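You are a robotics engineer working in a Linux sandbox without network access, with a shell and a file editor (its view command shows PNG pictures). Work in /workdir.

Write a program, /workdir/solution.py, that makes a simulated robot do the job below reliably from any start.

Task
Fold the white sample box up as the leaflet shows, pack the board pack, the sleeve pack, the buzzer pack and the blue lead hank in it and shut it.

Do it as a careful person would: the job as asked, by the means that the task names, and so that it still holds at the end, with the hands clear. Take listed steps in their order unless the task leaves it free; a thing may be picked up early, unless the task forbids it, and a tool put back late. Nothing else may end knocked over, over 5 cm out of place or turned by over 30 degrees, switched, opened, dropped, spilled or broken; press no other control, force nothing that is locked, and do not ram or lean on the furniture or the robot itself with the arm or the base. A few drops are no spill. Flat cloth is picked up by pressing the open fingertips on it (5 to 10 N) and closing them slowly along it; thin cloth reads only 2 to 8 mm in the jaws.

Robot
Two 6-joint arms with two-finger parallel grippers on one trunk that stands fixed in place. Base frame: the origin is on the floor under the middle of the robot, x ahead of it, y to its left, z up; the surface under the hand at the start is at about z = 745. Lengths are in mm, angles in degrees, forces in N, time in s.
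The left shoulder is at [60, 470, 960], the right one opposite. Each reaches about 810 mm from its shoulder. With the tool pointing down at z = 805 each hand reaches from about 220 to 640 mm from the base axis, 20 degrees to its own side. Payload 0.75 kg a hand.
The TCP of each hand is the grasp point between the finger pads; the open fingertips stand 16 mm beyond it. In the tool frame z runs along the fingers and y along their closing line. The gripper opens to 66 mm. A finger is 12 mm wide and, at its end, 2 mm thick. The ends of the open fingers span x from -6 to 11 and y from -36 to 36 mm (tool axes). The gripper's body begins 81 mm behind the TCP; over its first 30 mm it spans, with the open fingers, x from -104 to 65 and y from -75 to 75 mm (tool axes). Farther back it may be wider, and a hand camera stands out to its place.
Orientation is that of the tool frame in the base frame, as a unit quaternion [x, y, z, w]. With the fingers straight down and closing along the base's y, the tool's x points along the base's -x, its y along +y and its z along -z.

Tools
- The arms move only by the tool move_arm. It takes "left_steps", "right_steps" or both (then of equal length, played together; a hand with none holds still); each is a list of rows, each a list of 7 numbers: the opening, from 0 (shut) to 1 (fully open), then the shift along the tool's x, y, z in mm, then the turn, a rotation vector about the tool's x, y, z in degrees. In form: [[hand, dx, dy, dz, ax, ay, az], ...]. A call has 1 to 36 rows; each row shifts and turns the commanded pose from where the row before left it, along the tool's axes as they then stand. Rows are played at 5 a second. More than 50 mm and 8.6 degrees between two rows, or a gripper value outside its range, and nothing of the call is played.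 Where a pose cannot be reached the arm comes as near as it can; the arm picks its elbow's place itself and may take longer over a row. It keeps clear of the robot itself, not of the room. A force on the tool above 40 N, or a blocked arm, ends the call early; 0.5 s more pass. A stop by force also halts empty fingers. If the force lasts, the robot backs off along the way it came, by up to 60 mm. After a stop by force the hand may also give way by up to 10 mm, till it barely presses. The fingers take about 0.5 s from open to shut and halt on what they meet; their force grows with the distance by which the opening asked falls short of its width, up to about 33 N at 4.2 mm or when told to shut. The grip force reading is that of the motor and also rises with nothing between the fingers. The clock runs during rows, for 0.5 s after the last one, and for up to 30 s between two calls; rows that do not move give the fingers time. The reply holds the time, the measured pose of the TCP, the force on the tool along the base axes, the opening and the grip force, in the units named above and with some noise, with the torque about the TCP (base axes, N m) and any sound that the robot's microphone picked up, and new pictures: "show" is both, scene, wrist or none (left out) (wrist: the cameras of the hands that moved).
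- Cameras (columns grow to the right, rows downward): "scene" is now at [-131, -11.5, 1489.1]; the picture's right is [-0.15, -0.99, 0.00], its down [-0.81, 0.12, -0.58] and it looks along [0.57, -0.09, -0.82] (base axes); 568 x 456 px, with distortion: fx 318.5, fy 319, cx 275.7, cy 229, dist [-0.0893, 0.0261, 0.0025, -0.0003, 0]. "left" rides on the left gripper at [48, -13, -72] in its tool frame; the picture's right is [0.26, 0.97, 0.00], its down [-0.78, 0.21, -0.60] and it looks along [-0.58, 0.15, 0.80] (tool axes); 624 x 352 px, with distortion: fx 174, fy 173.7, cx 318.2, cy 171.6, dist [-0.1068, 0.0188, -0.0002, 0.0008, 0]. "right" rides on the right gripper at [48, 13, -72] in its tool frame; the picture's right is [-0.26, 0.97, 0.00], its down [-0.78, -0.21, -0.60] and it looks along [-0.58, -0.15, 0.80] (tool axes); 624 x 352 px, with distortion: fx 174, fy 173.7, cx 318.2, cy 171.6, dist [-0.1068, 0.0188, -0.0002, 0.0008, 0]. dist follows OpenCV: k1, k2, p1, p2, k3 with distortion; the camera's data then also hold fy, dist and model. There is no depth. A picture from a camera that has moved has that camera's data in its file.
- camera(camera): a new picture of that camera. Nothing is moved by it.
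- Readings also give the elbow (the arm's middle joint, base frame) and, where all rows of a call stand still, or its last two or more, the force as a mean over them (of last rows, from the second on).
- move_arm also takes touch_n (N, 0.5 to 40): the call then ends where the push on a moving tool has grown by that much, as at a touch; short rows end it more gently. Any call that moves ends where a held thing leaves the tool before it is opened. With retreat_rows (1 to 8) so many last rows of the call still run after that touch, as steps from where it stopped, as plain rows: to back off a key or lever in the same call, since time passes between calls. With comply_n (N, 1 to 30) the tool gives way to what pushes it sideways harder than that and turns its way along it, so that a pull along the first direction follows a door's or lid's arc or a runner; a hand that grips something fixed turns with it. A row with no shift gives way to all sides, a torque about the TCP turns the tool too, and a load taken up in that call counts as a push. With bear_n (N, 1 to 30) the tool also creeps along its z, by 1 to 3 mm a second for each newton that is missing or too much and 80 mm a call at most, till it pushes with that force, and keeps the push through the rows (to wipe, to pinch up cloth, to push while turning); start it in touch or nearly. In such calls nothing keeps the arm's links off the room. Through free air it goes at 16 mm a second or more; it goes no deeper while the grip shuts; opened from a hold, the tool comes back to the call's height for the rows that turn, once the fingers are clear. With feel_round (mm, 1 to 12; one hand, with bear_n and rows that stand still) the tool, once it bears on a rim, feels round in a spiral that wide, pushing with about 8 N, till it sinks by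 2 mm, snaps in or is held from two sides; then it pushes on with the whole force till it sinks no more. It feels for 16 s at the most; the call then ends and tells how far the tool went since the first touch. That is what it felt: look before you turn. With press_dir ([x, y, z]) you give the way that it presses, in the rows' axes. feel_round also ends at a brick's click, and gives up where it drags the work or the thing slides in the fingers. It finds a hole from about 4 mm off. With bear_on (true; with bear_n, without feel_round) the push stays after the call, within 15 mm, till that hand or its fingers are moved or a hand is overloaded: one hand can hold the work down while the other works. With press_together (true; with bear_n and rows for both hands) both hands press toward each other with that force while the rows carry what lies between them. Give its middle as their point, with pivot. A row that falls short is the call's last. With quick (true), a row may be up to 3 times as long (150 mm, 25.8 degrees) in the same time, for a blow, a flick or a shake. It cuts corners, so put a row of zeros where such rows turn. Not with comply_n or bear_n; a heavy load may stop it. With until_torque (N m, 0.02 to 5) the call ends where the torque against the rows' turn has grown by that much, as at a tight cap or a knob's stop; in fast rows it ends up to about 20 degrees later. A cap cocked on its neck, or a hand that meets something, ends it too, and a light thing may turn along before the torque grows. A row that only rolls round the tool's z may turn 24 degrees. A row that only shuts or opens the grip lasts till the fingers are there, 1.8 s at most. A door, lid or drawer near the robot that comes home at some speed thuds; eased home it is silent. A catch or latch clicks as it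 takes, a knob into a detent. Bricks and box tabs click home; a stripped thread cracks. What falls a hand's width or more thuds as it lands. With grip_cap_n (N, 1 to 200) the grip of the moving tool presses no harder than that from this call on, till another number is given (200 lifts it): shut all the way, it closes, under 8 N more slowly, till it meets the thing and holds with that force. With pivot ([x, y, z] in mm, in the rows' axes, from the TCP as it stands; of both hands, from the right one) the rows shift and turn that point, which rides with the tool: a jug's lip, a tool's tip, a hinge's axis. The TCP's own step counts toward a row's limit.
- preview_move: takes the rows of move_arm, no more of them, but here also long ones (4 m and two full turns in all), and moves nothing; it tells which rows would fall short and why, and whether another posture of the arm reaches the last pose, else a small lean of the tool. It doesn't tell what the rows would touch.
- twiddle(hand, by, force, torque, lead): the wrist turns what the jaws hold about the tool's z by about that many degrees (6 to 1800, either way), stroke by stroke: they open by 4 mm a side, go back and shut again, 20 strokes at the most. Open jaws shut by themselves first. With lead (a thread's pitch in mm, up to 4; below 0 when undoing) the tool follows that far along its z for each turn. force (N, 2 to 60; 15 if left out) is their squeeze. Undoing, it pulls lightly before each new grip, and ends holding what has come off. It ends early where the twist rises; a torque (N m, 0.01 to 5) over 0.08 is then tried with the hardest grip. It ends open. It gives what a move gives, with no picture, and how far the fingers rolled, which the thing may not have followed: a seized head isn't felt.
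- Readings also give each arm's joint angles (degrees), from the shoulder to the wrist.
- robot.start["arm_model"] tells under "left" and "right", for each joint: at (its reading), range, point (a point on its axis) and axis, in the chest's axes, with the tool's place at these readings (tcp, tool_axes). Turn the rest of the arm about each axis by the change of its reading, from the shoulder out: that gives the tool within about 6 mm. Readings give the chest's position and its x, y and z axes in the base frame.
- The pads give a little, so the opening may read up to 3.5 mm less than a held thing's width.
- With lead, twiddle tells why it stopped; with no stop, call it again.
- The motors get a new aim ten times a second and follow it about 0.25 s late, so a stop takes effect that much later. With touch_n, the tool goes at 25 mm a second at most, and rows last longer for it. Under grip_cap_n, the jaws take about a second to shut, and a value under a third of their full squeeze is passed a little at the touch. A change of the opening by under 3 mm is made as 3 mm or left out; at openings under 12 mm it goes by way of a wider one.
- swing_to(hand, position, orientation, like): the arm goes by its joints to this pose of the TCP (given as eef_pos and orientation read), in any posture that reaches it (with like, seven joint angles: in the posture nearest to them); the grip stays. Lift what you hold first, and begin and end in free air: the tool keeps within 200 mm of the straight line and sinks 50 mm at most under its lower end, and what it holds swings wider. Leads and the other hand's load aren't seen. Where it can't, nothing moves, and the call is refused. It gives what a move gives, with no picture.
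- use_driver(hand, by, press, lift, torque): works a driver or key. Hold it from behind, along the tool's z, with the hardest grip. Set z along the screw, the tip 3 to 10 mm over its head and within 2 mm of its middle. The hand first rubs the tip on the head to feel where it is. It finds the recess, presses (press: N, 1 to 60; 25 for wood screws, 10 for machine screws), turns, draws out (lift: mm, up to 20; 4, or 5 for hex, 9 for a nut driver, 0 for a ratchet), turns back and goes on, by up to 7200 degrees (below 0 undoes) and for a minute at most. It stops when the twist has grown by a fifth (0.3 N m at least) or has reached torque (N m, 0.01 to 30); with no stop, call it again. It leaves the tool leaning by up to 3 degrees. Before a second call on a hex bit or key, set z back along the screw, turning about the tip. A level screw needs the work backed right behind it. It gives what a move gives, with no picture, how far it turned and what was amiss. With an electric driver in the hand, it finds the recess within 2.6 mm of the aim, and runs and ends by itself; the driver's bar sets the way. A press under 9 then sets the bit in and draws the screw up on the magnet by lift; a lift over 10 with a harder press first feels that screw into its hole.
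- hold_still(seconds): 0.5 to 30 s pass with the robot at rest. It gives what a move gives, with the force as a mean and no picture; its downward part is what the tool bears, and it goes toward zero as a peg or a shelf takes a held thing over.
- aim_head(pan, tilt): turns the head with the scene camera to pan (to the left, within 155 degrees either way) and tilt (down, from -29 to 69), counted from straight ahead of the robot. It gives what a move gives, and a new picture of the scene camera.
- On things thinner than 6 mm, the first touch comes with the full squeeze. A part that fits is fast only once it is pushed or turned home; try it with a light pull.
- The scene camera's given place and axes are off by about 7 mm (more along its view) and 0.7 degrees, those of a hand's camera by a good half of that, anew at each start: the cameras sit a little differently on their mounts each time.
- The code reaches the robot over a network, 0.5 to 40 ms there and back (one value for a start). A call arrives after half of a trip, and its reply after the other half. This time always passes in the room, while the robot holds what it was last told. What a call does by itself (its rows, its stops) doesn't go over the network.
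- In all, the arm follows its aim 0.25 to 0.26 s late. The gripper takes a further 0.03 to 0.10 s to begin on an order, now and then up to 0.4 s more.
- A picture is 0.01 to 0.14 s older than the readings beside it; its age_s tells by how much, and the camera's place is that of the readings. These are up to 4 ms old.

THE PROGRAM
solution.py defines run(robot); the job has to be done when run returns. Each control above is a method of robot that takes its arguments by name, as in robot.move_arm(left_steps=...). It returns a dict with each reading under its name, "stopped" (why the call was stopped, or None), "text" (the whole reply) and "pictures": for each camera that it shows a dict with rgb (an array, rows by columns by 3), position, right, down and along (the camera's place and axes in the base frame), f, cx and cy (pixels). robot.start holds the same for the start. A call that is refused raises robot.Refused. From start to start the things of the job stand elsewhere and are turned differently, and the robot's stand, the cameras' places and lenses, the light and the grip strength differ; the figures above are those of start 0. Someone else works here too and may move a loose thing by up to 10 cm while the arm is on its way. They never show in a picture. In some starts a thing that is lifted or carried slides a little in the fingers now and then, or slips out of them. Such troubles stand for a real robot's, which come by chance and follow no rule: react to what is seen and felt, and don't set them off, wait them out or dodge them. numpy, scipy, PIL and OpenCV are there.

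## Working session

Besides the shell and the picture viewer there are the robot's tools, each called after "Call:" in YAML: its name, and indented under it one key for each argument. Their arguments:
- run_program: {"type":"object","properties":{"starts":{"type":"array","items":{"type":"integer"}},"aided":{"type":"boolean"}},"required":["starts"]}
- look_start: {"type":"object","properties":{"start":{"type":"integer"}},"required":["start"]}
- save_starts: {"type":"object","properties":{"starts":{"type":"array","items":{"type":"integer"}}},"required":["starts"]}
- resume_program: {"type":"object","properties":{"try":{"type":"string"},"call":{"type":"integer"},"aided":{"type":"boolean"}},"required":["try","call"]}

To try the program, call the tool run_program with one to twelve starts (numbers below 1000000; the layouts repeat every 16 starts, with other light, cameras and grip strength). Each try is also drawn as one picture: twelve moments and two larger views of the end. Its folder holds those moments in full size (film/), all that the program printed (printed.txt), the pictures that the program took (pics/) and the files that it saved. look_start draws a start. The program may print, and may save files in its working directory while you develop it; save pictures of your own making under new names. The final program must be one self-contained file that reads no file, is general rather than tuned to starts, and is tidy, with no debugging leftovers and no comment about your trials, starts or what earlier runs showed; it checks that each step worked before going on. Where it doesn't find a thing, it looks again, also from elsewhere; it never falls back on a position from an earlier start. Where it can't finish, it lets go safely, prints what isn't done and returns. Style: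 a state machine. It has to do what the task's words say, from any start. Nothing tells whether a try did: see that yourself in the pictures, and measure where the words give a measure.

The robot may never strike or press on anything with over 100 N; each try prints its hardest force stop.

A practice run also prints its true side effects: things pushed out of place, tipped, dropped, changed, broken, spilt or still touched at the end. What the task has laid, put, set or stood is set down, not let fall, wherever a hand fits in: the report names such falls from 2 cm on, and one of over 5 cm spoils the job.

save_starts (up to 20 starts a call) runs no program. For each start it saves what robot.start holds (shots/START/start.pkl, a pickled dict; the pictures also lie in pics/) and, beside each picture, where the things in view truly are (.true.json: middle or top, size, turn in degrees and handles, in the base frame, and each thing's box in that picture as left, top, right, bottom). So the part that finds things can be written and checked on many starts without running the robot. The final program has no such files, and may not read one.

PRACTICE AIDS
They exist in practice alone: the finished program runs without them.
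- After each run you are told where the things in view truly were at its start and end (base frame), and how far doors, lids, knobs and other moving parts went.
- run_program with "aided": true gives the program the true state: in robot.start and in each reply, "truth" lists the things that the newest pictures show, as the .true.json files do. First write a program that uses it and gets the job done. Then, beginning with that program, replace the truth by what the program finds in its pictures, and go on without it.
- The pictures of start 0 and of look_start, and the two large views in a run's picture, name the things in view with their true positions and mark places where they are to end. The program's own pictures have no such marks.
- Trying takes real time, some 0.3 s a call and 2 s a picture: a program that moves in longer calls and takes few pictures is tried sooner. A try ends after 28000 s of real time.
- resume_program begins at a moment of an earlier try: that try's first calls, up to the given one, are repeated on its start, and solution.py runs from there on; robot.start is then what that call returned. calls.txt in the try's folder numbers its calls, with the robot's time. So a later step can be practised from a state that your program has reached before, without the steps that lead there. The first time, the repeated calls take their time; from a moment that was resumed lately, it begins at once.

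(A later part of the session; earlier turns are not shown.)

View /workdir/runs/080_start9000/film.png

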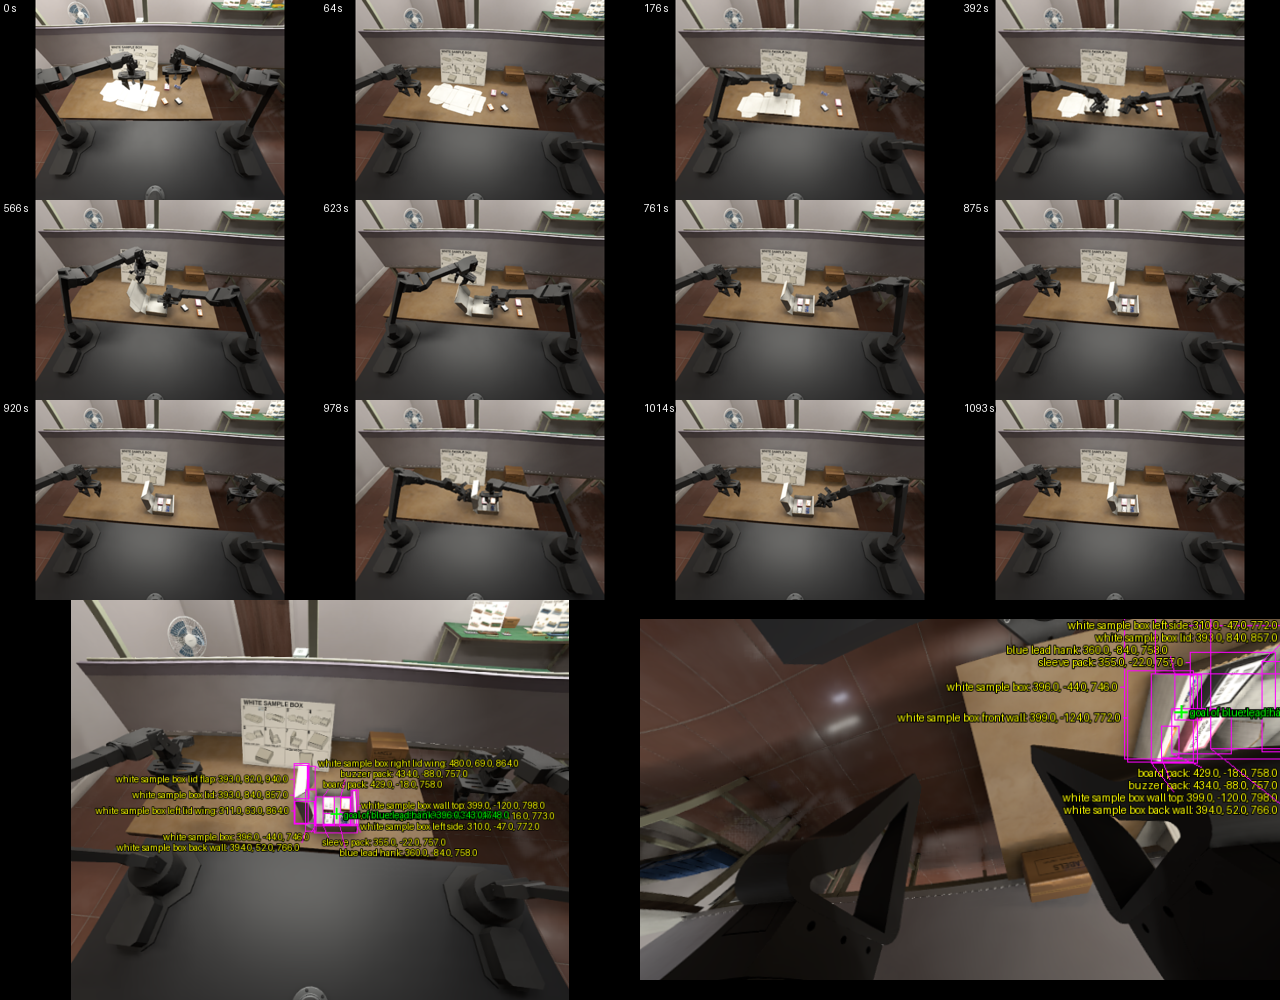

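```bash
cd /workdir && ls runs/080_start9000 runs/080_start9000/pics | tail -42 | tr '\n' ' '; tail -112 runs/080_start9000/calls.txt | cut -c1-60 | awk '{printf "%s | ", $0} END{print ""}' | cut -c1-5000
```

```text
369_right.json 369_right.png 373_scene.json 373_scene.png 376_right.json 376_right.png 378_scene.json 378_scene.png 393_scene.json 393_scene.png 394_scene.json 394_scene.png 396_right.json 396_right.png 400_scene.json 400_scene.png 403_right.json 403_right.png 405_scene.json 405_scene.png 415_scene.json 415_scene.png 416_scene.json 416_scene.png 418_right.json 418_right.png 420_scene.json 420_scene.png 435_scene.json 435_scene.png 436_scene.json 436_scene.png 438_right.json 438_right.png 442_scene.json 442_scene.png 445_right.json 445_right.png 447_scene.json 447_scene.png 462_scene.json 462_scene.png 312 759.4 s camera | 313 761.2 s move_arm | 314 761.2 s camera | 315 765.9 s move_arm | 316 767.8 s move_arm | 317 773.3 s move_arm | 318 774.6 s move_arm | 319 775.9 s move_arm | 320 777.4 s move_arm | 321 781.9 s move_arm | 322 783.4 s move_arm | 323 787.9 s move_arm | 324 788.9 s aim_head | 325 789.8 s camera | 326 793.4 s move_arm | 327 793.4 s camera | 328 795.0 s move_arm | 329 796.7 s move_arm | 330 797.8 s move_arm | 331 797.8 s camera | 332 800.3 s move_arm | 333 803.0 s move_arm | 334 803.0 s camera | 335 804.9 s move_arm | 336 804.9 s camera | 337 809.5 s move_arm | 338 811.4 s move_arm | 339 816.4 s move_arm | 340 820.7 s move_arm | 341 824.0 s move_arm | 342 826.5 s move_arm | 343 828.4 s move_arm | 344 830.9 s move_arm | 345 856.4 s hold_still | 346 858.3 s move_arm | 347 860.6 s move_arm | 348 863.9 s move_arm | 349 874.5 s hold_still | 350 875.5 s aim_head | 351 877.1 s camera | 352 880.5 s move_arm | 353 880.5 s camera | 354 882.1 s move_arm |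 355 883.8 s move_arm | 356 885.1 s move_arm | 357 885.1 s camera | 358 888.5 s move_arm | 359 891.2 s move_arm | 360 891.2 s camera | 361 893.0 s move_arm | 362 893.0 s camera | 363 897.6 s move_arm | 364 899.6 s move_arm | 365 904.9 s move_arm | 366 906.2 s move_arm | 367 907.5 s move_arm | 368 909.0 s move_arm | 369 913.2 s move_arm | 370 914.7 s move_arm | 371 919.0 s move_arm | 372 920.0 s aim_head | 373 920.9 s camera | 374 924.2 s move_arm | 375 924.2 s camera | 376 926.0 s move_arm | 377 926.0 s camera | 378 930.7 s move_arm | 379 932.6 s move_arm | 380 937.5 s move_arm | 381 941.8 s move_arm | 382 945.1 s move_arm | 383 947.6 s move_arm | 384 949.5 s move_arm | 385 952.1 s move_arm | 386 977.6 s hold_still | 387 979.8 s move_arm | 388 982.1 s move_arm | 389 985.4 s move_arm | 390 995.9 s hold_still | 391 996.9 s aim_head | 392 998.0 s camera | 393 1001.4 s move_arm | 394 1001.4 s camera | 395 1003.1 s move_arm | 396 1004.8 s move_arm | 397 1006.1 s move_arm | 398 1006.1 s camera | 399 1009.5 s move_arm | 400 1012.2 s move_arm | 401 1012.2 s camera | 402 1014.0 s move_arm | 403 1014.0 s camera | 404 1018.7 s move_arm | 405 1020.6 s move_arm | 406 1025.6 s move_arm | 407 1029.9 s move_arm | 408 1033.2 s move_arm | 409 1035.7 s move_arm | 410 1037.6 s move_arm | 411 1040.2 s move_arm | 412 1065.7 s hold_still | 413 1067.5 s move_arm | 414 1069.9 s move_arm | 415 1073.2 s move_arm | 416 1083.7 s hold_still | 417 1084.7 s aim_head | 418 1086.9 s move_arm | 419 1088.2 s move_arm | 420 1089.8 s move_arm | 421 1090.7 s move_arm | 422 1092.2 s move_arm | 423 1093.1 s move_arm | 
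```

```bash
cd /workdir && wc -l src/* && cat src/e_job.py
```

```text
  117 src/a_base.py
  497 src/b_model.py
  226 src/c_motion.py
  252 src/d_bench.py
  660 src/e_job.py
    5 src/head.txt
   43 src/z_run.py
 1800 total

# ---------------------------------------------------------------- the job

STATES = {
    'survey': 'finding the box', 'calibrate': 'finding the box', 'clear': 'making room',
    'sides': 'sides up', 'square': 'sides up', 'ears': 'ears in', 'front': 'front wall up',
    'roll': 'inner wall into its slots', 'lock': 'inner wall into its slots', 'back': 'back wall up',
    'wings': 'wings in', 'flap': 'flap in', 'seat': 'inner wall pressed home', 'fill': 'packing',
    'shut': 'lid shut', 'inspect': 'lid shut',
}
MOST_TRIES = 6
HALF = {-1: 'left', 1: 'right'}                     # the box's left half lies toward the robot
END = {-1: 'front', 1: 'back'}
STROKES = [(11, 17, 4), (13, 18, 6), (9, 17, 3), (15, 19, 8)]      # squeeze, push down, push inward (N)
BERTHS = {BOARD: (32, 30), SLEEVE: (-37, 30), BUZZER: (37, -25), HANK: (-33, -25)}


def angles_of(crease, *angles):
    """Guesses at a crease, after the one that it is as believed."""
    return [{}] + [{crease: angle} for angle in angles]


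LOCKED = {'front': 89.6, 'top': 79, 'inner': 101}
FRONTS = [{}, LOCKED] + [dict(zip(LOCKED, shape)) for shape in ((0, 0, 0), (35, 0, 0), (48, 42, 5), (48, 40, 55))]
LIDS = [{}] + [{'back': back, 'lid': lid} for back, lid in ((0, 0), (20, 10), (37, 25), (60, 50), (80, 70), (89, 92))]
DOUBTS = {'front': FRONTS, 'roll': FRONTS, 'lock': FRONTS, 'back': LIDS, 'shut': LIDS, 'inspect': LIDS}


class Pinch:
    """The left hand astride the crease of side `s`, one fingertip on the floor and the other outside."""

    LENGTH = 51.5

    def __init__(self, bench, s):
        self.bench, self.arm, self.s = bench, bench.left, s
        self.lean = max((0.15, -0.15, 0.3, -0.3, 0.45, -0.45), key=lambda lean: min(40, self.free_roll(lean)))
        self.most = self.free_roll(self.lean)
        if self.most < 20:
            raise Trouble(f'the left arm does not reach the {HALF[s]} side')

    def free_roll(self, lean):
        """How far the hand can roll if it leans so along the crease."""
        self.lean = lean
        for roll in range(0, 56, 4):
            point, axes, _, _, tip = self.way(5, 0, roll, 3)
            if not self.arm.reaches(point, axes, tip) or self.arm.solve(point, axes, tip)[4] < rad(20):
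                return roll - 4
        return 52

    def tip(self, gap):
        return V(6 * np.sign(self.lean), -self.s * gap / 2, 16)

    def way(self, inset, height, roll, gap, asked=None, down=0, inward=0):
        """The hand rolled about its inner fingertip, which is `inset` from the crease."""
        axes = turn(-self.s * rad(roll) * EY) @ tool((0, -self.lean, -1), y=EX)
        point = self.s * (86.5 - inset), 10, CARD + height + 2 * np.sin(rad(max(0, roll)))
        return self.bench.box.way(point, axes, gap if asked is None else asked, (-self.s * inward, 0, -down),
                                  self.tip(gap))

    def follow(self, inset):
        """The box has gone with the inner fingertip."""
        belief = self.bench.belief
        shift = self.arm.where(self.tip(self.arm.opening)) - self.way(inset, 0, 0, 0).point
        belief.x[belief.at['place'][:2]] += shift[:2]

    def stroke(self, angle, squeeze, down, inward):
        """Pinch the side between its edge and the floor, and roll the hand to bend it up."""
        move, arm, way = self.bench.move, self.arm, self.way
        reach, rise = self.LENGTH * np.cos(angle), self.LENGTH * np.sin(angle)
        inset, asked = JAW - reach - 4, reach - 8
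        move(arm, way(inset, 12, -2.6, JAW), Way(), free=True)
        move(arm, way(inset, 0, -2.6, JAW), way(inset, 0, -2.6, JAW, JAW, down),
             *[way(inset + 1, 0, -2.6, 62, asked, down, inward)] * 7, pace=4, grip_cap_n=squeeze)
        inset = arm.opening - reach
        self.follow(inset)
        rolls = np.r_[-2, -1.2, 0, 2, np.linspace(5, self.most, 11)]
        across = np.minimum(self.LENGTH, inset * np.sin(rad(rolls)) + rise)
        gaps = inset * np.cos(rad(rolls)) + np.sqrt(self.LENGTH ** 2 - across ** 2)
        move(arm, *[way(inset + min(3, k / 4), 0, roll, gap, asked, down - max(0, k - 8) * 0.7, inward)
                    for k, (roll, gap) in enumerate(zip(rolls, gaps))], pace=8, swing=6.5)
        wide = min(JAW, arm.opening + 4)
        move(arm, way(inset, 1, self.most, wide), way(inset, 5, self.most, wide), way(6, 8, self.most - 7, JAW),
             way(6, 14, 10, JAW), pace=8, swing=6.5)

    def fold_over(self):
        """Shut the jaws on the side, which stands it up, and twist it inward and back."""
        move, arm, way = self.bench.move, self.arm, self.way
        move(arm, way(10, 12, -2, JAW), Way(), free=True)
        move(arm, way(10, 0, -2, JAW), way(10, 0, -2, JAW, JAW, 7), pace=4)
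        move(arm, *[way(2 + 8 * gap / JAW, 0, 0, gap, gap - 3, 7) for gap in np.linspace(60, 3, 10)], *dwell(3),
             pace=8, grip_cap_n=25)
        if not 0.8 < arm.opening < 5:
            raise Trouble(f'the left hand missed the {HALF[self.s]} side')
        self.follow(2)
        move(arm, way(2, 0, min(47, self.most), 3, 0, 7))
        self.bench.wait(4)
        move(arm, way(2, 0, 0, 3, 0, 4), way(2, 3, 0, 3, 0), grip_cap_n=200)


def leaning(angle):
    """Tool axes with the jaws closing across the front wall, and the fingers leant toward the lid."""
    return tool((0, np.sin(rad(angle)), -np.cos(rad(angle))), x=-EX)


class Job(Bench):
    """The job's states. Each gives the name of the next one, or raises Trouble and is begun anew."""

    def __init__(self, robot):
        super().__init__(robot)
        self.done, self.tries = set(), Counter()

    @property
    def work_x(self):
        return np.clip(self.table.near + 75, 378, 410)

    @property
    def lid_slope(self):
        """The lid's angle to the floor: 0 on the flat blank, 180 when shut."""
        return self.belief.angle('back') + self.belief.angle('lid')

    def survey(self):
        self.park(self.left, self.right)
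        self.belief.suppose(self.belief.at['place'], (420, 150, 0), (30, 30, 0.2))
        self.belief.table = find_table(self.belief, self.overview(turns=180))
        return 'calibrate'

    def calibrate(self):
        self.belief.forget()
        self.overview(moved=0, turns=180)
        x, y = self.belief['place'][:2]
        x = np.clip(x, 340, self.table.foot - 200)
        for arm, target in ((self.left, V(x, np.clip(y, 100, 240), TABLE)),
                            (self.right, V(x, np.clip(y - 130, -40, 60), TABLE))):
            self.calibrate_arm(arm, target)
            self.park(arm)
        self.locate('scene', moved=0)
        self.belief.freeze()
        return 'clear'

    def clear(self):
        """Move the packs off the part of the table where the box is folded."""
        for _ in range(8):
            self.spots.clear()
            self.find_packs(self.overview(), PACKS)
            for pack in self.loose:
                if pack not in self.spots:
                    self.seek(pack)
            strays = [pack for pack, spot in self.spots.items() if spot.point[1] > -160]
            if not strays:
                return 'sides'
            for pack in sorted(strays, key=lambda pack: norm(self.spots[pack].point - shoulder('right'))):
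                self.pick(pack)
                self.put_aside(28)
            self.park(self.right)
        raise Trouble('the packs stay in the way')

    # ------------------------------------------------------------ the two sides

    def raise_side(self, s):
        """Bend a side up stroke by stroke, then grip it by its faces and fold it over. The grip stays."""
        side, height = HALF[s] + ' side', 70
        for stroke in range(10):
            pinch, aimed = Pinch(self, s), self.box.origin
            self.travel(self.left, pinch.way(10, 55, 0, JAW), height=height)
            self.locate('left', 'scene', guesses=angles_of(side, 0, 15, 30, 50, 75))
            self.belief.bend(side, self.belief.angle(side))
            if norm(self.box.origin - aimed) > 20:
                continue
            if self.belief.angle(side) > 31:
                pinch.fold_over()
                return pinch
            pinch.stroke(rad(max(0, self.belief.angle(side))), *STROKES[stroke // 2 % len(STROKES)])
            height = 0
        raise Trouble(f'the {side} does not come up')

    def side_room(self, s):
        """How much room the hand has at a side, before the robot's stand or the leaflet."""
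        x = self.box.point(s * 138, 10, 0)[0]
        return self.table.foot - 77 - x if s > 0 else x - max(247, self.table.near - 50)

    def x_for_side(self, s):
        """How far ahead the blank should lie for the hand to have room at a side."""
        near, _, foot, _ = self.table
        return max(near + 85, 392) if s < 0 else max(near + 75, min(385, foot - 215))

    def sides(self):
        self.locate('scene')
        flat = sorted((s for s in HALF if HALF[s] + ' side' not in self.done), key=self.side_room, reverse=True)
        for s in flat:
            pinch = self.raise_side(s)
            self.carry(self.left, self.work_x if s == flat[-1] else self.x_for_side(-s), 200)
            self.move(self.left, pinch.way(24, 3, 0, 52), *dwell(3), pinch.way(24, 75, 0, 52), pace=15)
            side = HALF[s] + ' side'
            self.belief.bend(side, 75)
            self.locate('left', 'scene', guesses=angles_of(side, 55, 30))
            if self.belief.angle(side) < 50:
                raise Trouble(f'the {side} does not stay up')
            self.belief.bend(side, self.belief.angle(side), 3)
            self.done.add(side)
        return 'square'

    # ------------------------------------------------------------ holding the box

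    def hold_side(self):
        """The left hand grips the side that faces the robot."""
        if self.holding.get(self.left) != 'side':
            self.approach(self.left, self.box.way((-88, 52, 74), tool((0, -.5, -1), x=EY), 44), self.headroom)
            self.move(self.left, self.box.way((-88, 28, 26)), pace=10)
            self.grip(self.left, 0.8, 5, 'the left side', grip_cap_n=200)
            self.move(self.left, self.box.way((-86.5, 28, 26)))
            self.holding[self.left] = 'side'

    def at_front(self, pitch=0.0, height=20, opening=None):
        return self.panel('floor', pitch).way((0, -75.7, height), tool((.2, 0, -1), x=-EX), opening)

    def hold_front(self):
        """The left hand lets go, and the right hand grips the finished front wall."""
        self.release(self.left)
        if self.holding.get(self.right) != 'front':
            self.approach(self.right, self.at_front(height=80, opening=40))
            self.move(self.right, self.at_front(), pace=12)
            self.grip(self.right, 6, 12, 'the front wall', grip_cap_n=200)
            self.holding[self.right] = 'front'

    def pin(self):
        """The right hand presses the blank's front end on the table."""
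        if self.holding.get(self.right) != 'end':
            self.bring(self.left, self.work_x, 200)
            self.approach(self.right, self.box.way((0, -195, 70), tool((.25, .8, -1), y=(1, -.2, 0)), 60))
            self.move(self.right, self.box.way((0, -180, 14)), Way(), free=True)
            self.move(self.right, self.box.way((0, -180, 5)), Way(push=-10 * EZ), pace=4)
            self.holding[self.right] = 'end'

    def release(self, arm):
        """Let go of the box and draw the hand back along its fingers."""
        if self.holding.pop(arm, None):
            self.move(arm, *dwell(4, opening=max(30, arm.opening), push=0), arm.withdrawn(55), pace=14)

    def bring(self, arm, x, y):
        """Find the box, and slide it to a place unless it is about there."""
        self.locate('scene', 'left', 'right')
        if norm(self.box.origin[:2] - (x, y)) > 22 or abs(self.belief['place'][2]) > rad(7):
            (self.hold_side if arm is self.left else self.hold_front)()
            self.carry(arm, x, y)
            self.locate('scene', arm.hand)
        self.release(arm)

    @contextlib.contextmanager
    def tipped(self, pitch):
        """While the right hand tips the box forward, which raises the lid's end to the left hand."""
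        ways = [self.at_front(angle) for angle in np.linspace(0, pitch, 7)]
        self.move(self.right, *ways)
        try:
            yield
        finally:
            self.release(self.left)
            if norm(self.right.pose(self.right.goal.q)[0] - ways[0].point) > 2:
                self.move(self.right, *ways[::-1])

    # ------------------------------------------------------------ squaring the sides, and the ears

    def push_over(self, s):
        """Lay a side over inward with one fingertip and keep it there, so that it springs back to upright."""
        arm, tip, hardest = self.left, V(0, s * JAW / 2, 16), 14 if s > 0 else 11

        def way(angle, force=0.0, toward=None):
            a, b, lean = rad(angle), rad(toward or angle), rad(13.8) * np.clip((angle - 70) / 50, 0, 1)
            point = s * (86.5 + 36 * np.cos(a) + 1.5 * np.sin(a)), 10, 1.5 + 36 * np.sin(a) - 1.5 * np.cos(a)
            return self.box.way(point, tool((s * np.sin(lean), -.1, -np.cos(lean)), y=EX), JAW,
                                force * V(-s * np.sin(b), 0, np.cos(b)), tip)

        above = self.box.way((s * 112, 10, 75), tool((0, -.1, -1), y=EX), JAW, 0, tip)
        self.approach(arm, above, 75)
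        self.move(arm, self.box.way((s * 122, 10, 55), tip=tip), self.box.way((s * 122, 10, 30), tip=tip), pace=12)
        self.move(arm, way(70), *[way(angle, angle / 35) for angle in range(80, 131, 10)], way(140, 5),
                  way(153, hardest - 4, 160), *[way(153, hardest, 165)] * 3, pace=6)
        self.wait(22)
        self.move(arm, *[way(angle) for angle in range(150, 79, -10)], above, pace=10)

    def square(self):
        self.pin()
        for s in (1, -1):
            side, ears = HALF[s] + ' side', [f'{HALF[s]} {end} ear' for end in END.values()]
            for _ in range(3):
                if self.belief.angle(side) < 86:
                    self.push_over(s)
                    self.belief.bend(side, 90, 5)
                    for ear in ears:
                        self.belief.bend(ear, -28, 12)
                    self.locate('left', 'scene', moved=10)
            if self.belief.angle(side) < 84:
                raise Trouble(f'the {side} does not stay upright')
        return 'ears'

    def fold_ear(self, s, e):
        """Grip an ear by its faces, twist it well past square about its upright crease, and feel that it stays."""
        arm, ear = self.left, f'{HALF[s]} {END[e]} ear'

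        def way(angle, height=28, opening=None):
            out = V(-s * np.sin(rad(angle)), e * np.cos(rad(angle)), 0)
            point = V(86.5 * s, 75.8 * e, height) + out * (37.5 + 5.5 * flip)
            return self.box.way(point, tool(-EZ, x=flip * out), opening)
< truncated lines 312-391 >
...5)
        self.approach(arm, self.box.way((0, -205, 95), leaning(40), 0), 95)
        box, self.heard = self.box, ''

        def way(angle, radius, lean, opening):
            a = rad(angle)
            normal = V(0, np.cos(a), -np.sin(a))
            point = V(0, -76 + radius * np.sin(a), 52 + radius * np.cos(a)) - 4.5 * normal
            return box.way(point, leaning(lean), opening, 4 * normal, V(0, opening / 2, 16))

        unbent = self.belief.angle('top') + self.belief.angle('inner') < 15
        if unbent:
            # The fingertips keep to the inner wall's face, since they would catch in a crease.
            sweep = [(130, front - 11)] + [(80, angle) for angle in np.linspace(front - 11, 86, 6)]
            self.move(arm, *[box.way((0, -79 - r * np.cos(rad(a)), r * np.sin(rad(a)))) for r, a in sweep], pace=10)
            self.move(arm, way(15, 31, 40, 0), way(35, 36, 30, 0), way(60, 36, 20, 20), way(75, 36, 12, 40),
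                      way(90, 36, 8, 50), pace=8)
        else:
            self.move(arm, astride((-180, 90), (-201, 45)), astride((-119, 73), (-140, 28)),
                      astride((-89, 73), (-110, 28), 1), astride((-61, 83), (-82, 38), 4), pace=10)
            self.move(arm, astride((-48, 74), (-82, 38), 4, 1), astride((-40, 56), (-82, 38), 4, 3), pace=8)
        # A stiff inner crease is bent over the ears' edges, by letting the front wall lean out a little.
        out = 2.5 if unbent else 0
        self.move(arm, astride((-41, 47), (-88, 44), 1 - out, 4), astride((-43, 37), (-90, 37), -out, 4.5),
                  astride((-46, 26), (-89, 29), -1 - out, 4.5), pace=6)
        # The inner wall's edge drags on the floor, and jams unless it is pushed low down.
        self.move(arm, astride((-52, 17), (-86, 22), -1, 2), astride((-60, 12), (-83, 16)),
                  box.way((0, -75.8, 15), leaning(0), 0, 0), pace=6)
        self.slide_home(0)
        return 'lock'

    def slide_home(self, x):
        """Pinch both walls together, then slide down them with a light grip, which draws the tabs into their slots."""
        arm, box = self.right, self.box
        self.move(arm, *dwell(5, opening=0), grip_cap_n=200)
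        for squeeze, height in ((10, 20), (14, 14), (18, 8)):
            if 6 < arm.opening < 12 and self.heard.count('click') < 2:
                self.move(arm, *dwell(3), grip_cap_n=squeeze)
                self.move(arm, box.way((x, -75.8, height), push=-squeeze * EZ), *dwell(8), pace=3)
        self.move(arm, Way(push=0), *dwell(4, opening=25), box.way((x, -75.8, 95)), grip_cap_n=200)
        if self.see_front(LOCKED) < 80:
            raise Trouble('the inner wall does not stay down')

    def lock(self):
        """Unless both tabs have clicked, slide the inner wall home over each."""
        for x in (-40, 40):
            if self.heard.count('click') < 2:
                self.hold_side()
                self.approach(self.right, self.box.way((x, -75.8, 80), leaning(0), 36), guesses=FRONTS)
                if self.belief.angle('front') < 80:
                    return 'roll'
                self.move(self.right, self.box.way((x, -75.8, 26)), pace=12)
                self.slide_home(x)
        if self.heard.count('click') < 2 and self.tries['lock'] < 3:
            raise Trouble('the tabs have not clicked home')
        for name, angle in LOCKED.items():
            self.belief.bend(name, angle)
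        return 'back'

    # ------------------------------------------------------------ the back wall, the wings and the flap

    def at_flap(self, off=0.0, pitch=0.0, opening=None, push=0.0, **angles):
        return self.panel('flap', pitch, angles).way((0, 296 + off, 0), tool(-EY, x=-EX), opening, -push * EY)

    def back(self):
        """The left hand takes the lid by its flap and raises it with the back wall."""
        left, right, back, lid = self.left, self.right, self.belief.angle('back') - 2, self.belief.angle('lid') - 1
        if back > 30:
            return 'wings'
        self.hold_front()
        self.carry(right, 389, 25)
        pitch = np.clip(27 - back - lid, 0, 30)
        self.travel(left, self.at_flap(55, pitch, JAW, back=back, lid=lid), max(140, self.headroom))
        with self.tipped(pitch):
            self.move(left, self.at_flap(0, pitch, back=back, lid=lid))
            self.holding[left] = 'flap'
            self.grip(left, 0.8, 5, 'the flap', 6)
            stages = [(pitch * max(0, 1 - 2 * k), back + (88 - back) * k, lid + (8 - lid) * min(1, 3 * k))
                      for k in np.linspace(0, 1, 22)]
            raising = [self.at_flap(0, pitch, back=back, lid=lid) for pitch, back, lid in stages]
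            levelling = [self.at_front(pitch) for pitch, _, _ in stages]
            self.play({left: left.line(raising, 30, 7), right: right.line(levelling, 30, 7)})
            self.wait(15)
            self.move(left, self.at_flap(back=88, lid=16), pace=8)
            self.move(left, *[self.at_flap(push=10 * np.sin(np.pi * k), back=88 - 50 * k, lid=16 + 44 * k)
                              for k in np.linspace(0, 1, 12)])
            self.wait(4)
            self.move(left, *[self.at_flap(back=38, lid=60 - 35 * k) for k in np.linspace(0, 1, 8)], pace=30)
        self.belief.bend('back', 37)
        self.belief.bend('lid', 25)
        self.locate('scene', 'left', guesses=LIDS[:3])
        if self.belief.angle('back') < 30:
            raise Trouble('the back wall does not stay up')
        return 'wings'

    def fold_wing(self, s):
        """Grip a wing from the lid's end and twist it well past square."""
        arm, wing = self.left, HALF[s] + ' wing'
        fingers = V(-s * np.sin(rad(20)), -np.cos(rad(20)), 0)

        def way(angle, off=0.0, opening=None):
            frame = self.panel(wing, pitch, {wing: angle})
            return frame.way(V(s * 113, 242, 0) - off * fingers, tool(fingers, x=-s * EX), opening)

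        self.carry(self.right, *((365, 30, 18) if s > 0 else (389, 30, -5)))
        self.locate('scene', 'right', guesses=angles_of(wing, 45, 88))
        start, pitch = self.belief.angle(wing), np.clip(74 - self.lid_slope, 0, 30)
        self.travel(arm, way(start, 50, JAW), 240)
        with self.tipped(pitch):
            self.move(arm, way(start))
            self.holding[arm] = wing
            self.grip(arm, 0.8, 5, 'the ' + wing, 6)
            self.move(arm, *[way(angle) for angle in np.linspace(start, 155, 22)], swing=8)
            self.wait(15)
            self.move(arm, *[way(angle) for angle in np.linspace(155, 90, 9)], swing=8)
        self.belief.bend(wing, 88)
        self.locate('scene', 'left', guesses=angles_of(wing, 30, 0))
        if self.belief.angle(wing) < 75:
            raise Trouble(f'the {wing} does not stay in')
        self.belief.bend(wing, 87.5, 1.5)
        self.done.add(wing)

    def wings(self):
        self.hold_front()
        for s in (1, -1):
            if HALF[s] + ' wing' not in self.done:
                self.fold_wing(s)
        return 'flap'

    def flap(self):
        arm = self.left
        self.hold_front()
        self.carry(self.right, 389, 30, -5)
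        self.locate('scene', 'right', guesses=angles_of('flap', 25, 53))
        back, start = self.belief.angle('back'), self.belief.angle('flap')
        if start > 40:
            return 'seat'
        self.travel(arm, self.at_flap(52, opening=JAW), 250)
        self.move(arm, self.at_flap(2))
        self.holding[arm] = 'flap'
        self.grip(arm, 0.8, 5, 'the flap', 6)
        for relaxed, stages in ((start, np.linspace(0, 1, 16)), (55, np.linspace(1, 0, 9))):
            self.move(arm, *[self.at_flap(2, back=back + (16 - back) * k, flap=relaxed + (110 - relaxed) * k)
                             for k in stages], swing=8)
        self.release(arm)
        self.belief.bend('flap', 53)
        self.locate('scene', 'left', guesses=angles_of('flap', 0))
        if self.belief.angle('flap') < 35:
            raise Trouble('the flap does not stay in')
        return 'seat'

    def seat(self):
        """Press the inner wall fully home by its upper edge, with the two fingertips staggered across it."""
        arm = self.right
        self.bring(arm, self.work_x, -10)
        self.park(self.left, height=self.headroom)
        self.approach(arm, self.box.way((0, -25, 80), DOWN, 44))
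        above = self.box.way((0, -70, 66), rz(rad(60)) @ DOWN, 14)
        self.move(arm, above, Way(), swing=8, free=True)
        for force in V(22, 25) - 2 * self.tries['seat']:
            self.move(arm, self.box.way((0, -70, 54)), *[Way(push=-k * force * EZ) for k in (0.4, 0.7, 1, 1)], pace=4)
            self.wait(4)
            sunk = arm.lag()[2]
            self.move(arm, Way(push=-force / 2 * EZ), Way(push=0), above)
            if sunk > 6:
                raise Trouble('the fingertips slid off the front wall')
        self.move(arm, self.box.way((0, -70, 90)))
        self.belief.bend('top', 89)
        self.belief.bend('inner', 90)
        return 'fill'

    # ------------------------------------------------------------ packing and shutting

    def berth(self, pack):
        """The place on the box's floor that is nearest to a pack's own and clear of the packs already there."""
        places = grid((-39, -27), (40, 32), 1)[..., :2].reshape(-1, 2)
        room = np.full(len(places), 8.0)
        for other, spot in self.packed.items():
            size = span(other, spot.yaw) + span(pack, 0)
            room = np.minimum(room, (np.abs(places - spot.point[:2]) - size / 2 - (0, 4)).max(1))
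        return self.box.point(*places[np.argmax(room - 0.2 * norm(places - BERTHS[pack], axis=1))], CARD)

    def in_box_frame(self, spot):
        return Spot(self.box.local(spot.point), spot.yaw - self.belief['place'][2])

    def stow(self, pack):
        """Set a pack down in its berth, and look that it lies there clear of where the wings come down."""
        self.pick(pack)
        self.done.add(pack)
        for _ in range(3):
            berth, yaw = self.berth(pack), self.belief['place'][2]
            self.hover(berth, yaw, 63)
            # With the pack hiding much of it, this view only tells whether the box is still there.
            self.locate('right', 'scene')
            if norm(self.berth(pack) - berth) < 16:
                break
        else:
            raise Trouble('the box keeps moving')
        self.set_down(berth, yaw, 71)
        spot = self.find_inside(pack)
        if not spot:
            raise Trouble(f'the {pack.name} is not seen in the box')
        spot = self.in_box_frame(spot)
        if abs(spot.point[0]) + span(pack, spot.yaw)[0] / 2 > 79:
            raise Trouble(f'the {pack.name} lies too near a side')
        self.packed[pack] = spot

    def fallen_in(self, pack):
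        """Where a pack that was lost on its way lies in the box, or None."""
        for x in (50, -20):
            point = self.box.point(x, -5, 100)
            self.travel(self.right, Way(point, self.right.eased(point, DOWN), JAW), 100)
            spot = self.find_inside(pack)
            if spot:
                return spot
        return None

    def fill(self):
        """Stow the packs. One that has fallen into the box is taken up again, unless that keeps failing."""
        self.bring(self.right, self.work_x, -10)
        self.park(self.left, height=self.headroom)
        for pack in self.loose:
            spot = pack in self.done and self.fallen_in(pack)
            if spot and self.tries['fill'] > 3:
                self.packed[pack] = self.in_box_frame(spot)
                continue
            if spot:
                self.spots[pack] = spot
            self.stow(pack)
        return 'shut'

    def behind_lid(self, back, lid, on_lid=0.0, on_wall=0.0, off=0.0):
        """The left hand's way with one fingertip behind the back wall and the other behind the lid."""
        box, angles = self.box, {'back': back, 'lid': lid}
        wall, top = self.panel('back', angles=angles), self.panel('lid', angles=angles)
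        low = box.local(wall.point(0, 111, -CARD / 2))
        high = min((box.local(top.point(0, y, -CARD / 2)) for y in np.arange(170, 200, 0.5)),
                   key=lambda point: abs(norm(point - low) - JAW))
        axes = leaning(max(28, deg(np.arctan2(low[1] - high[1], high[2] - low[2]))) - 90)
        return box.way(high + axes[:, 1] * JAW / 2 - off * axes[:, 2], axes, JAW,
                       on_lid * top.axes[:, 2] @ box.axes - on_wall * EY)

    def shut(self):
        """The left hand brings the lid over, the right hand tucks the flap in and presses the lid down."""
        left, right, astride, behind = self.left, self.right, self.astride, self.behind_lid
        self.bring(right, self.work_x, -10)
        self.approach(right, self.box.way((0, -110, 75), leaning(45), 0), 75)
        self.move(right, self.box.way((0, -90, 38)), self.box.way((0, -82, 38)), pace=10)
        self.locate('scene', 'right', moved=3)
        box, back, lid = self.box, self.belief.angle('back'), self.belief.angle('lid')
        start = behind(back, lid, off=70)
        self.travel(left, start._replace(point=start.point + 60 * box.axes[:, 1]), 240)
        self.move(left, start, behind(back, lid, off=5), free=True)
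        self.move(left, *[behind(back + (90 - back) * k, lid + (35 - lid) * k, 2 * k) for k in np.linspace(0, 1, 12)],
                  *[behind(90, 35 + 31 * k, 3, 1.5 * (1 - k)) for k in np.linspace(0, 1, 10)])
        for name, angle in (('back', 90), ('lid', 66)):
            self.belief.bend(name, angle)
        self.move(right, box.way((0, -130, 42)), box.way((0, -135, 140), leaning(20)), astride((-38, 145), (-104, 145)),
                  astride((-38, 106), (-103, 95), 0, 1), pace=15)
        self.move(left, box.way((0, 85, 80), leaning(-45), JAW, 0), box.way((0, 100, 75), opening=0), Way(),
                  box.way((0, 90, 46)), box.way((0, 77, 46)), pace=8)
        self.move(right, astride((-35, 106), (-92, 95), 0, .5), astride((-33, 106), (-82, 92), 0, .5),
                  astride((-30, 106), (-74, 88), .5, .5), astride((-28, 106), (-66, 84), 1, .5),
                  astride((-28, 106), (-62, 81), 1.5, .5), pace=4)
        self.move(right, astride((-31, 96), (-63, 71), 1.5, 1), astride((-34, 84), (-66, 59), 1.5, 1), pace=4)
        self.move(right, astride((-36, 76), (-76, 60), 0, 1.5), astride((-40, 70), (-86, 64), 0, 2),
                  astride((-42, 54), (-88, 60), 0, 3), pace=4)
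        self.wait(25)
        self.move(left, box.way((0, 140, 70)), pace=10)
        self.move(right, Way(push=0), box.way((0, -100, 120)), pace=10)
        for name, angle in (('back', 89), ('lid', 92), ('flap', 88)):
            self.belief.bend(name, angle)
        return 'inspect'

    def inspect(self):
        self.park(self.left, self.right)
        self.wait(10)
        self.overview(guesses=LIDS)
        return 'finished' if self.lid_slope > 174 else 'shut'
```

```bash
cd /workdir && cat runs/080_start9000/printed.txt | head -50; cat dev/stub.py; ls runs | tail -30
```

```text
shut: a move ended early: stopped in row 22 (left hand): the force on the tool passed its limit at 40 N (the readings are from after the stop); the commanded pose is now the measured one
shut: a move ended early: stopped in row 22 (left hand): the force on the tool passed its limit at 40 N (the readings are from after the stop); the commanded pose is now the measured one
shut: a move ended early: stopped in row 22 (left hand): the force on the tool passed its limit at 40 N (the readings are from after the stop); the commanded pose is now the measured one
Not done: lid shut
import sys; sys.path.insert(0,'/workdir/dev')
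from h import *
WATCH[:]=['left side','right side','front','back','lid','flap','left wing','right wing']
def run(robot): drive(robot,troubles=3)
069_start124
070_start124
071_start124
072_start124
073_start124
074_start131
075_start124
076_start131
077_start124
078_start160
078_start161
078_start162
078_start164
078_start165
078_start166
078_start167
078_start168
079_start165
080_start123444
080_start2000
080_start250010
080_start31713
080_start480007
080_start5557
080_start66662
080_start7042
080_start77785
080_start818187
080_start9000
080_start90211
```

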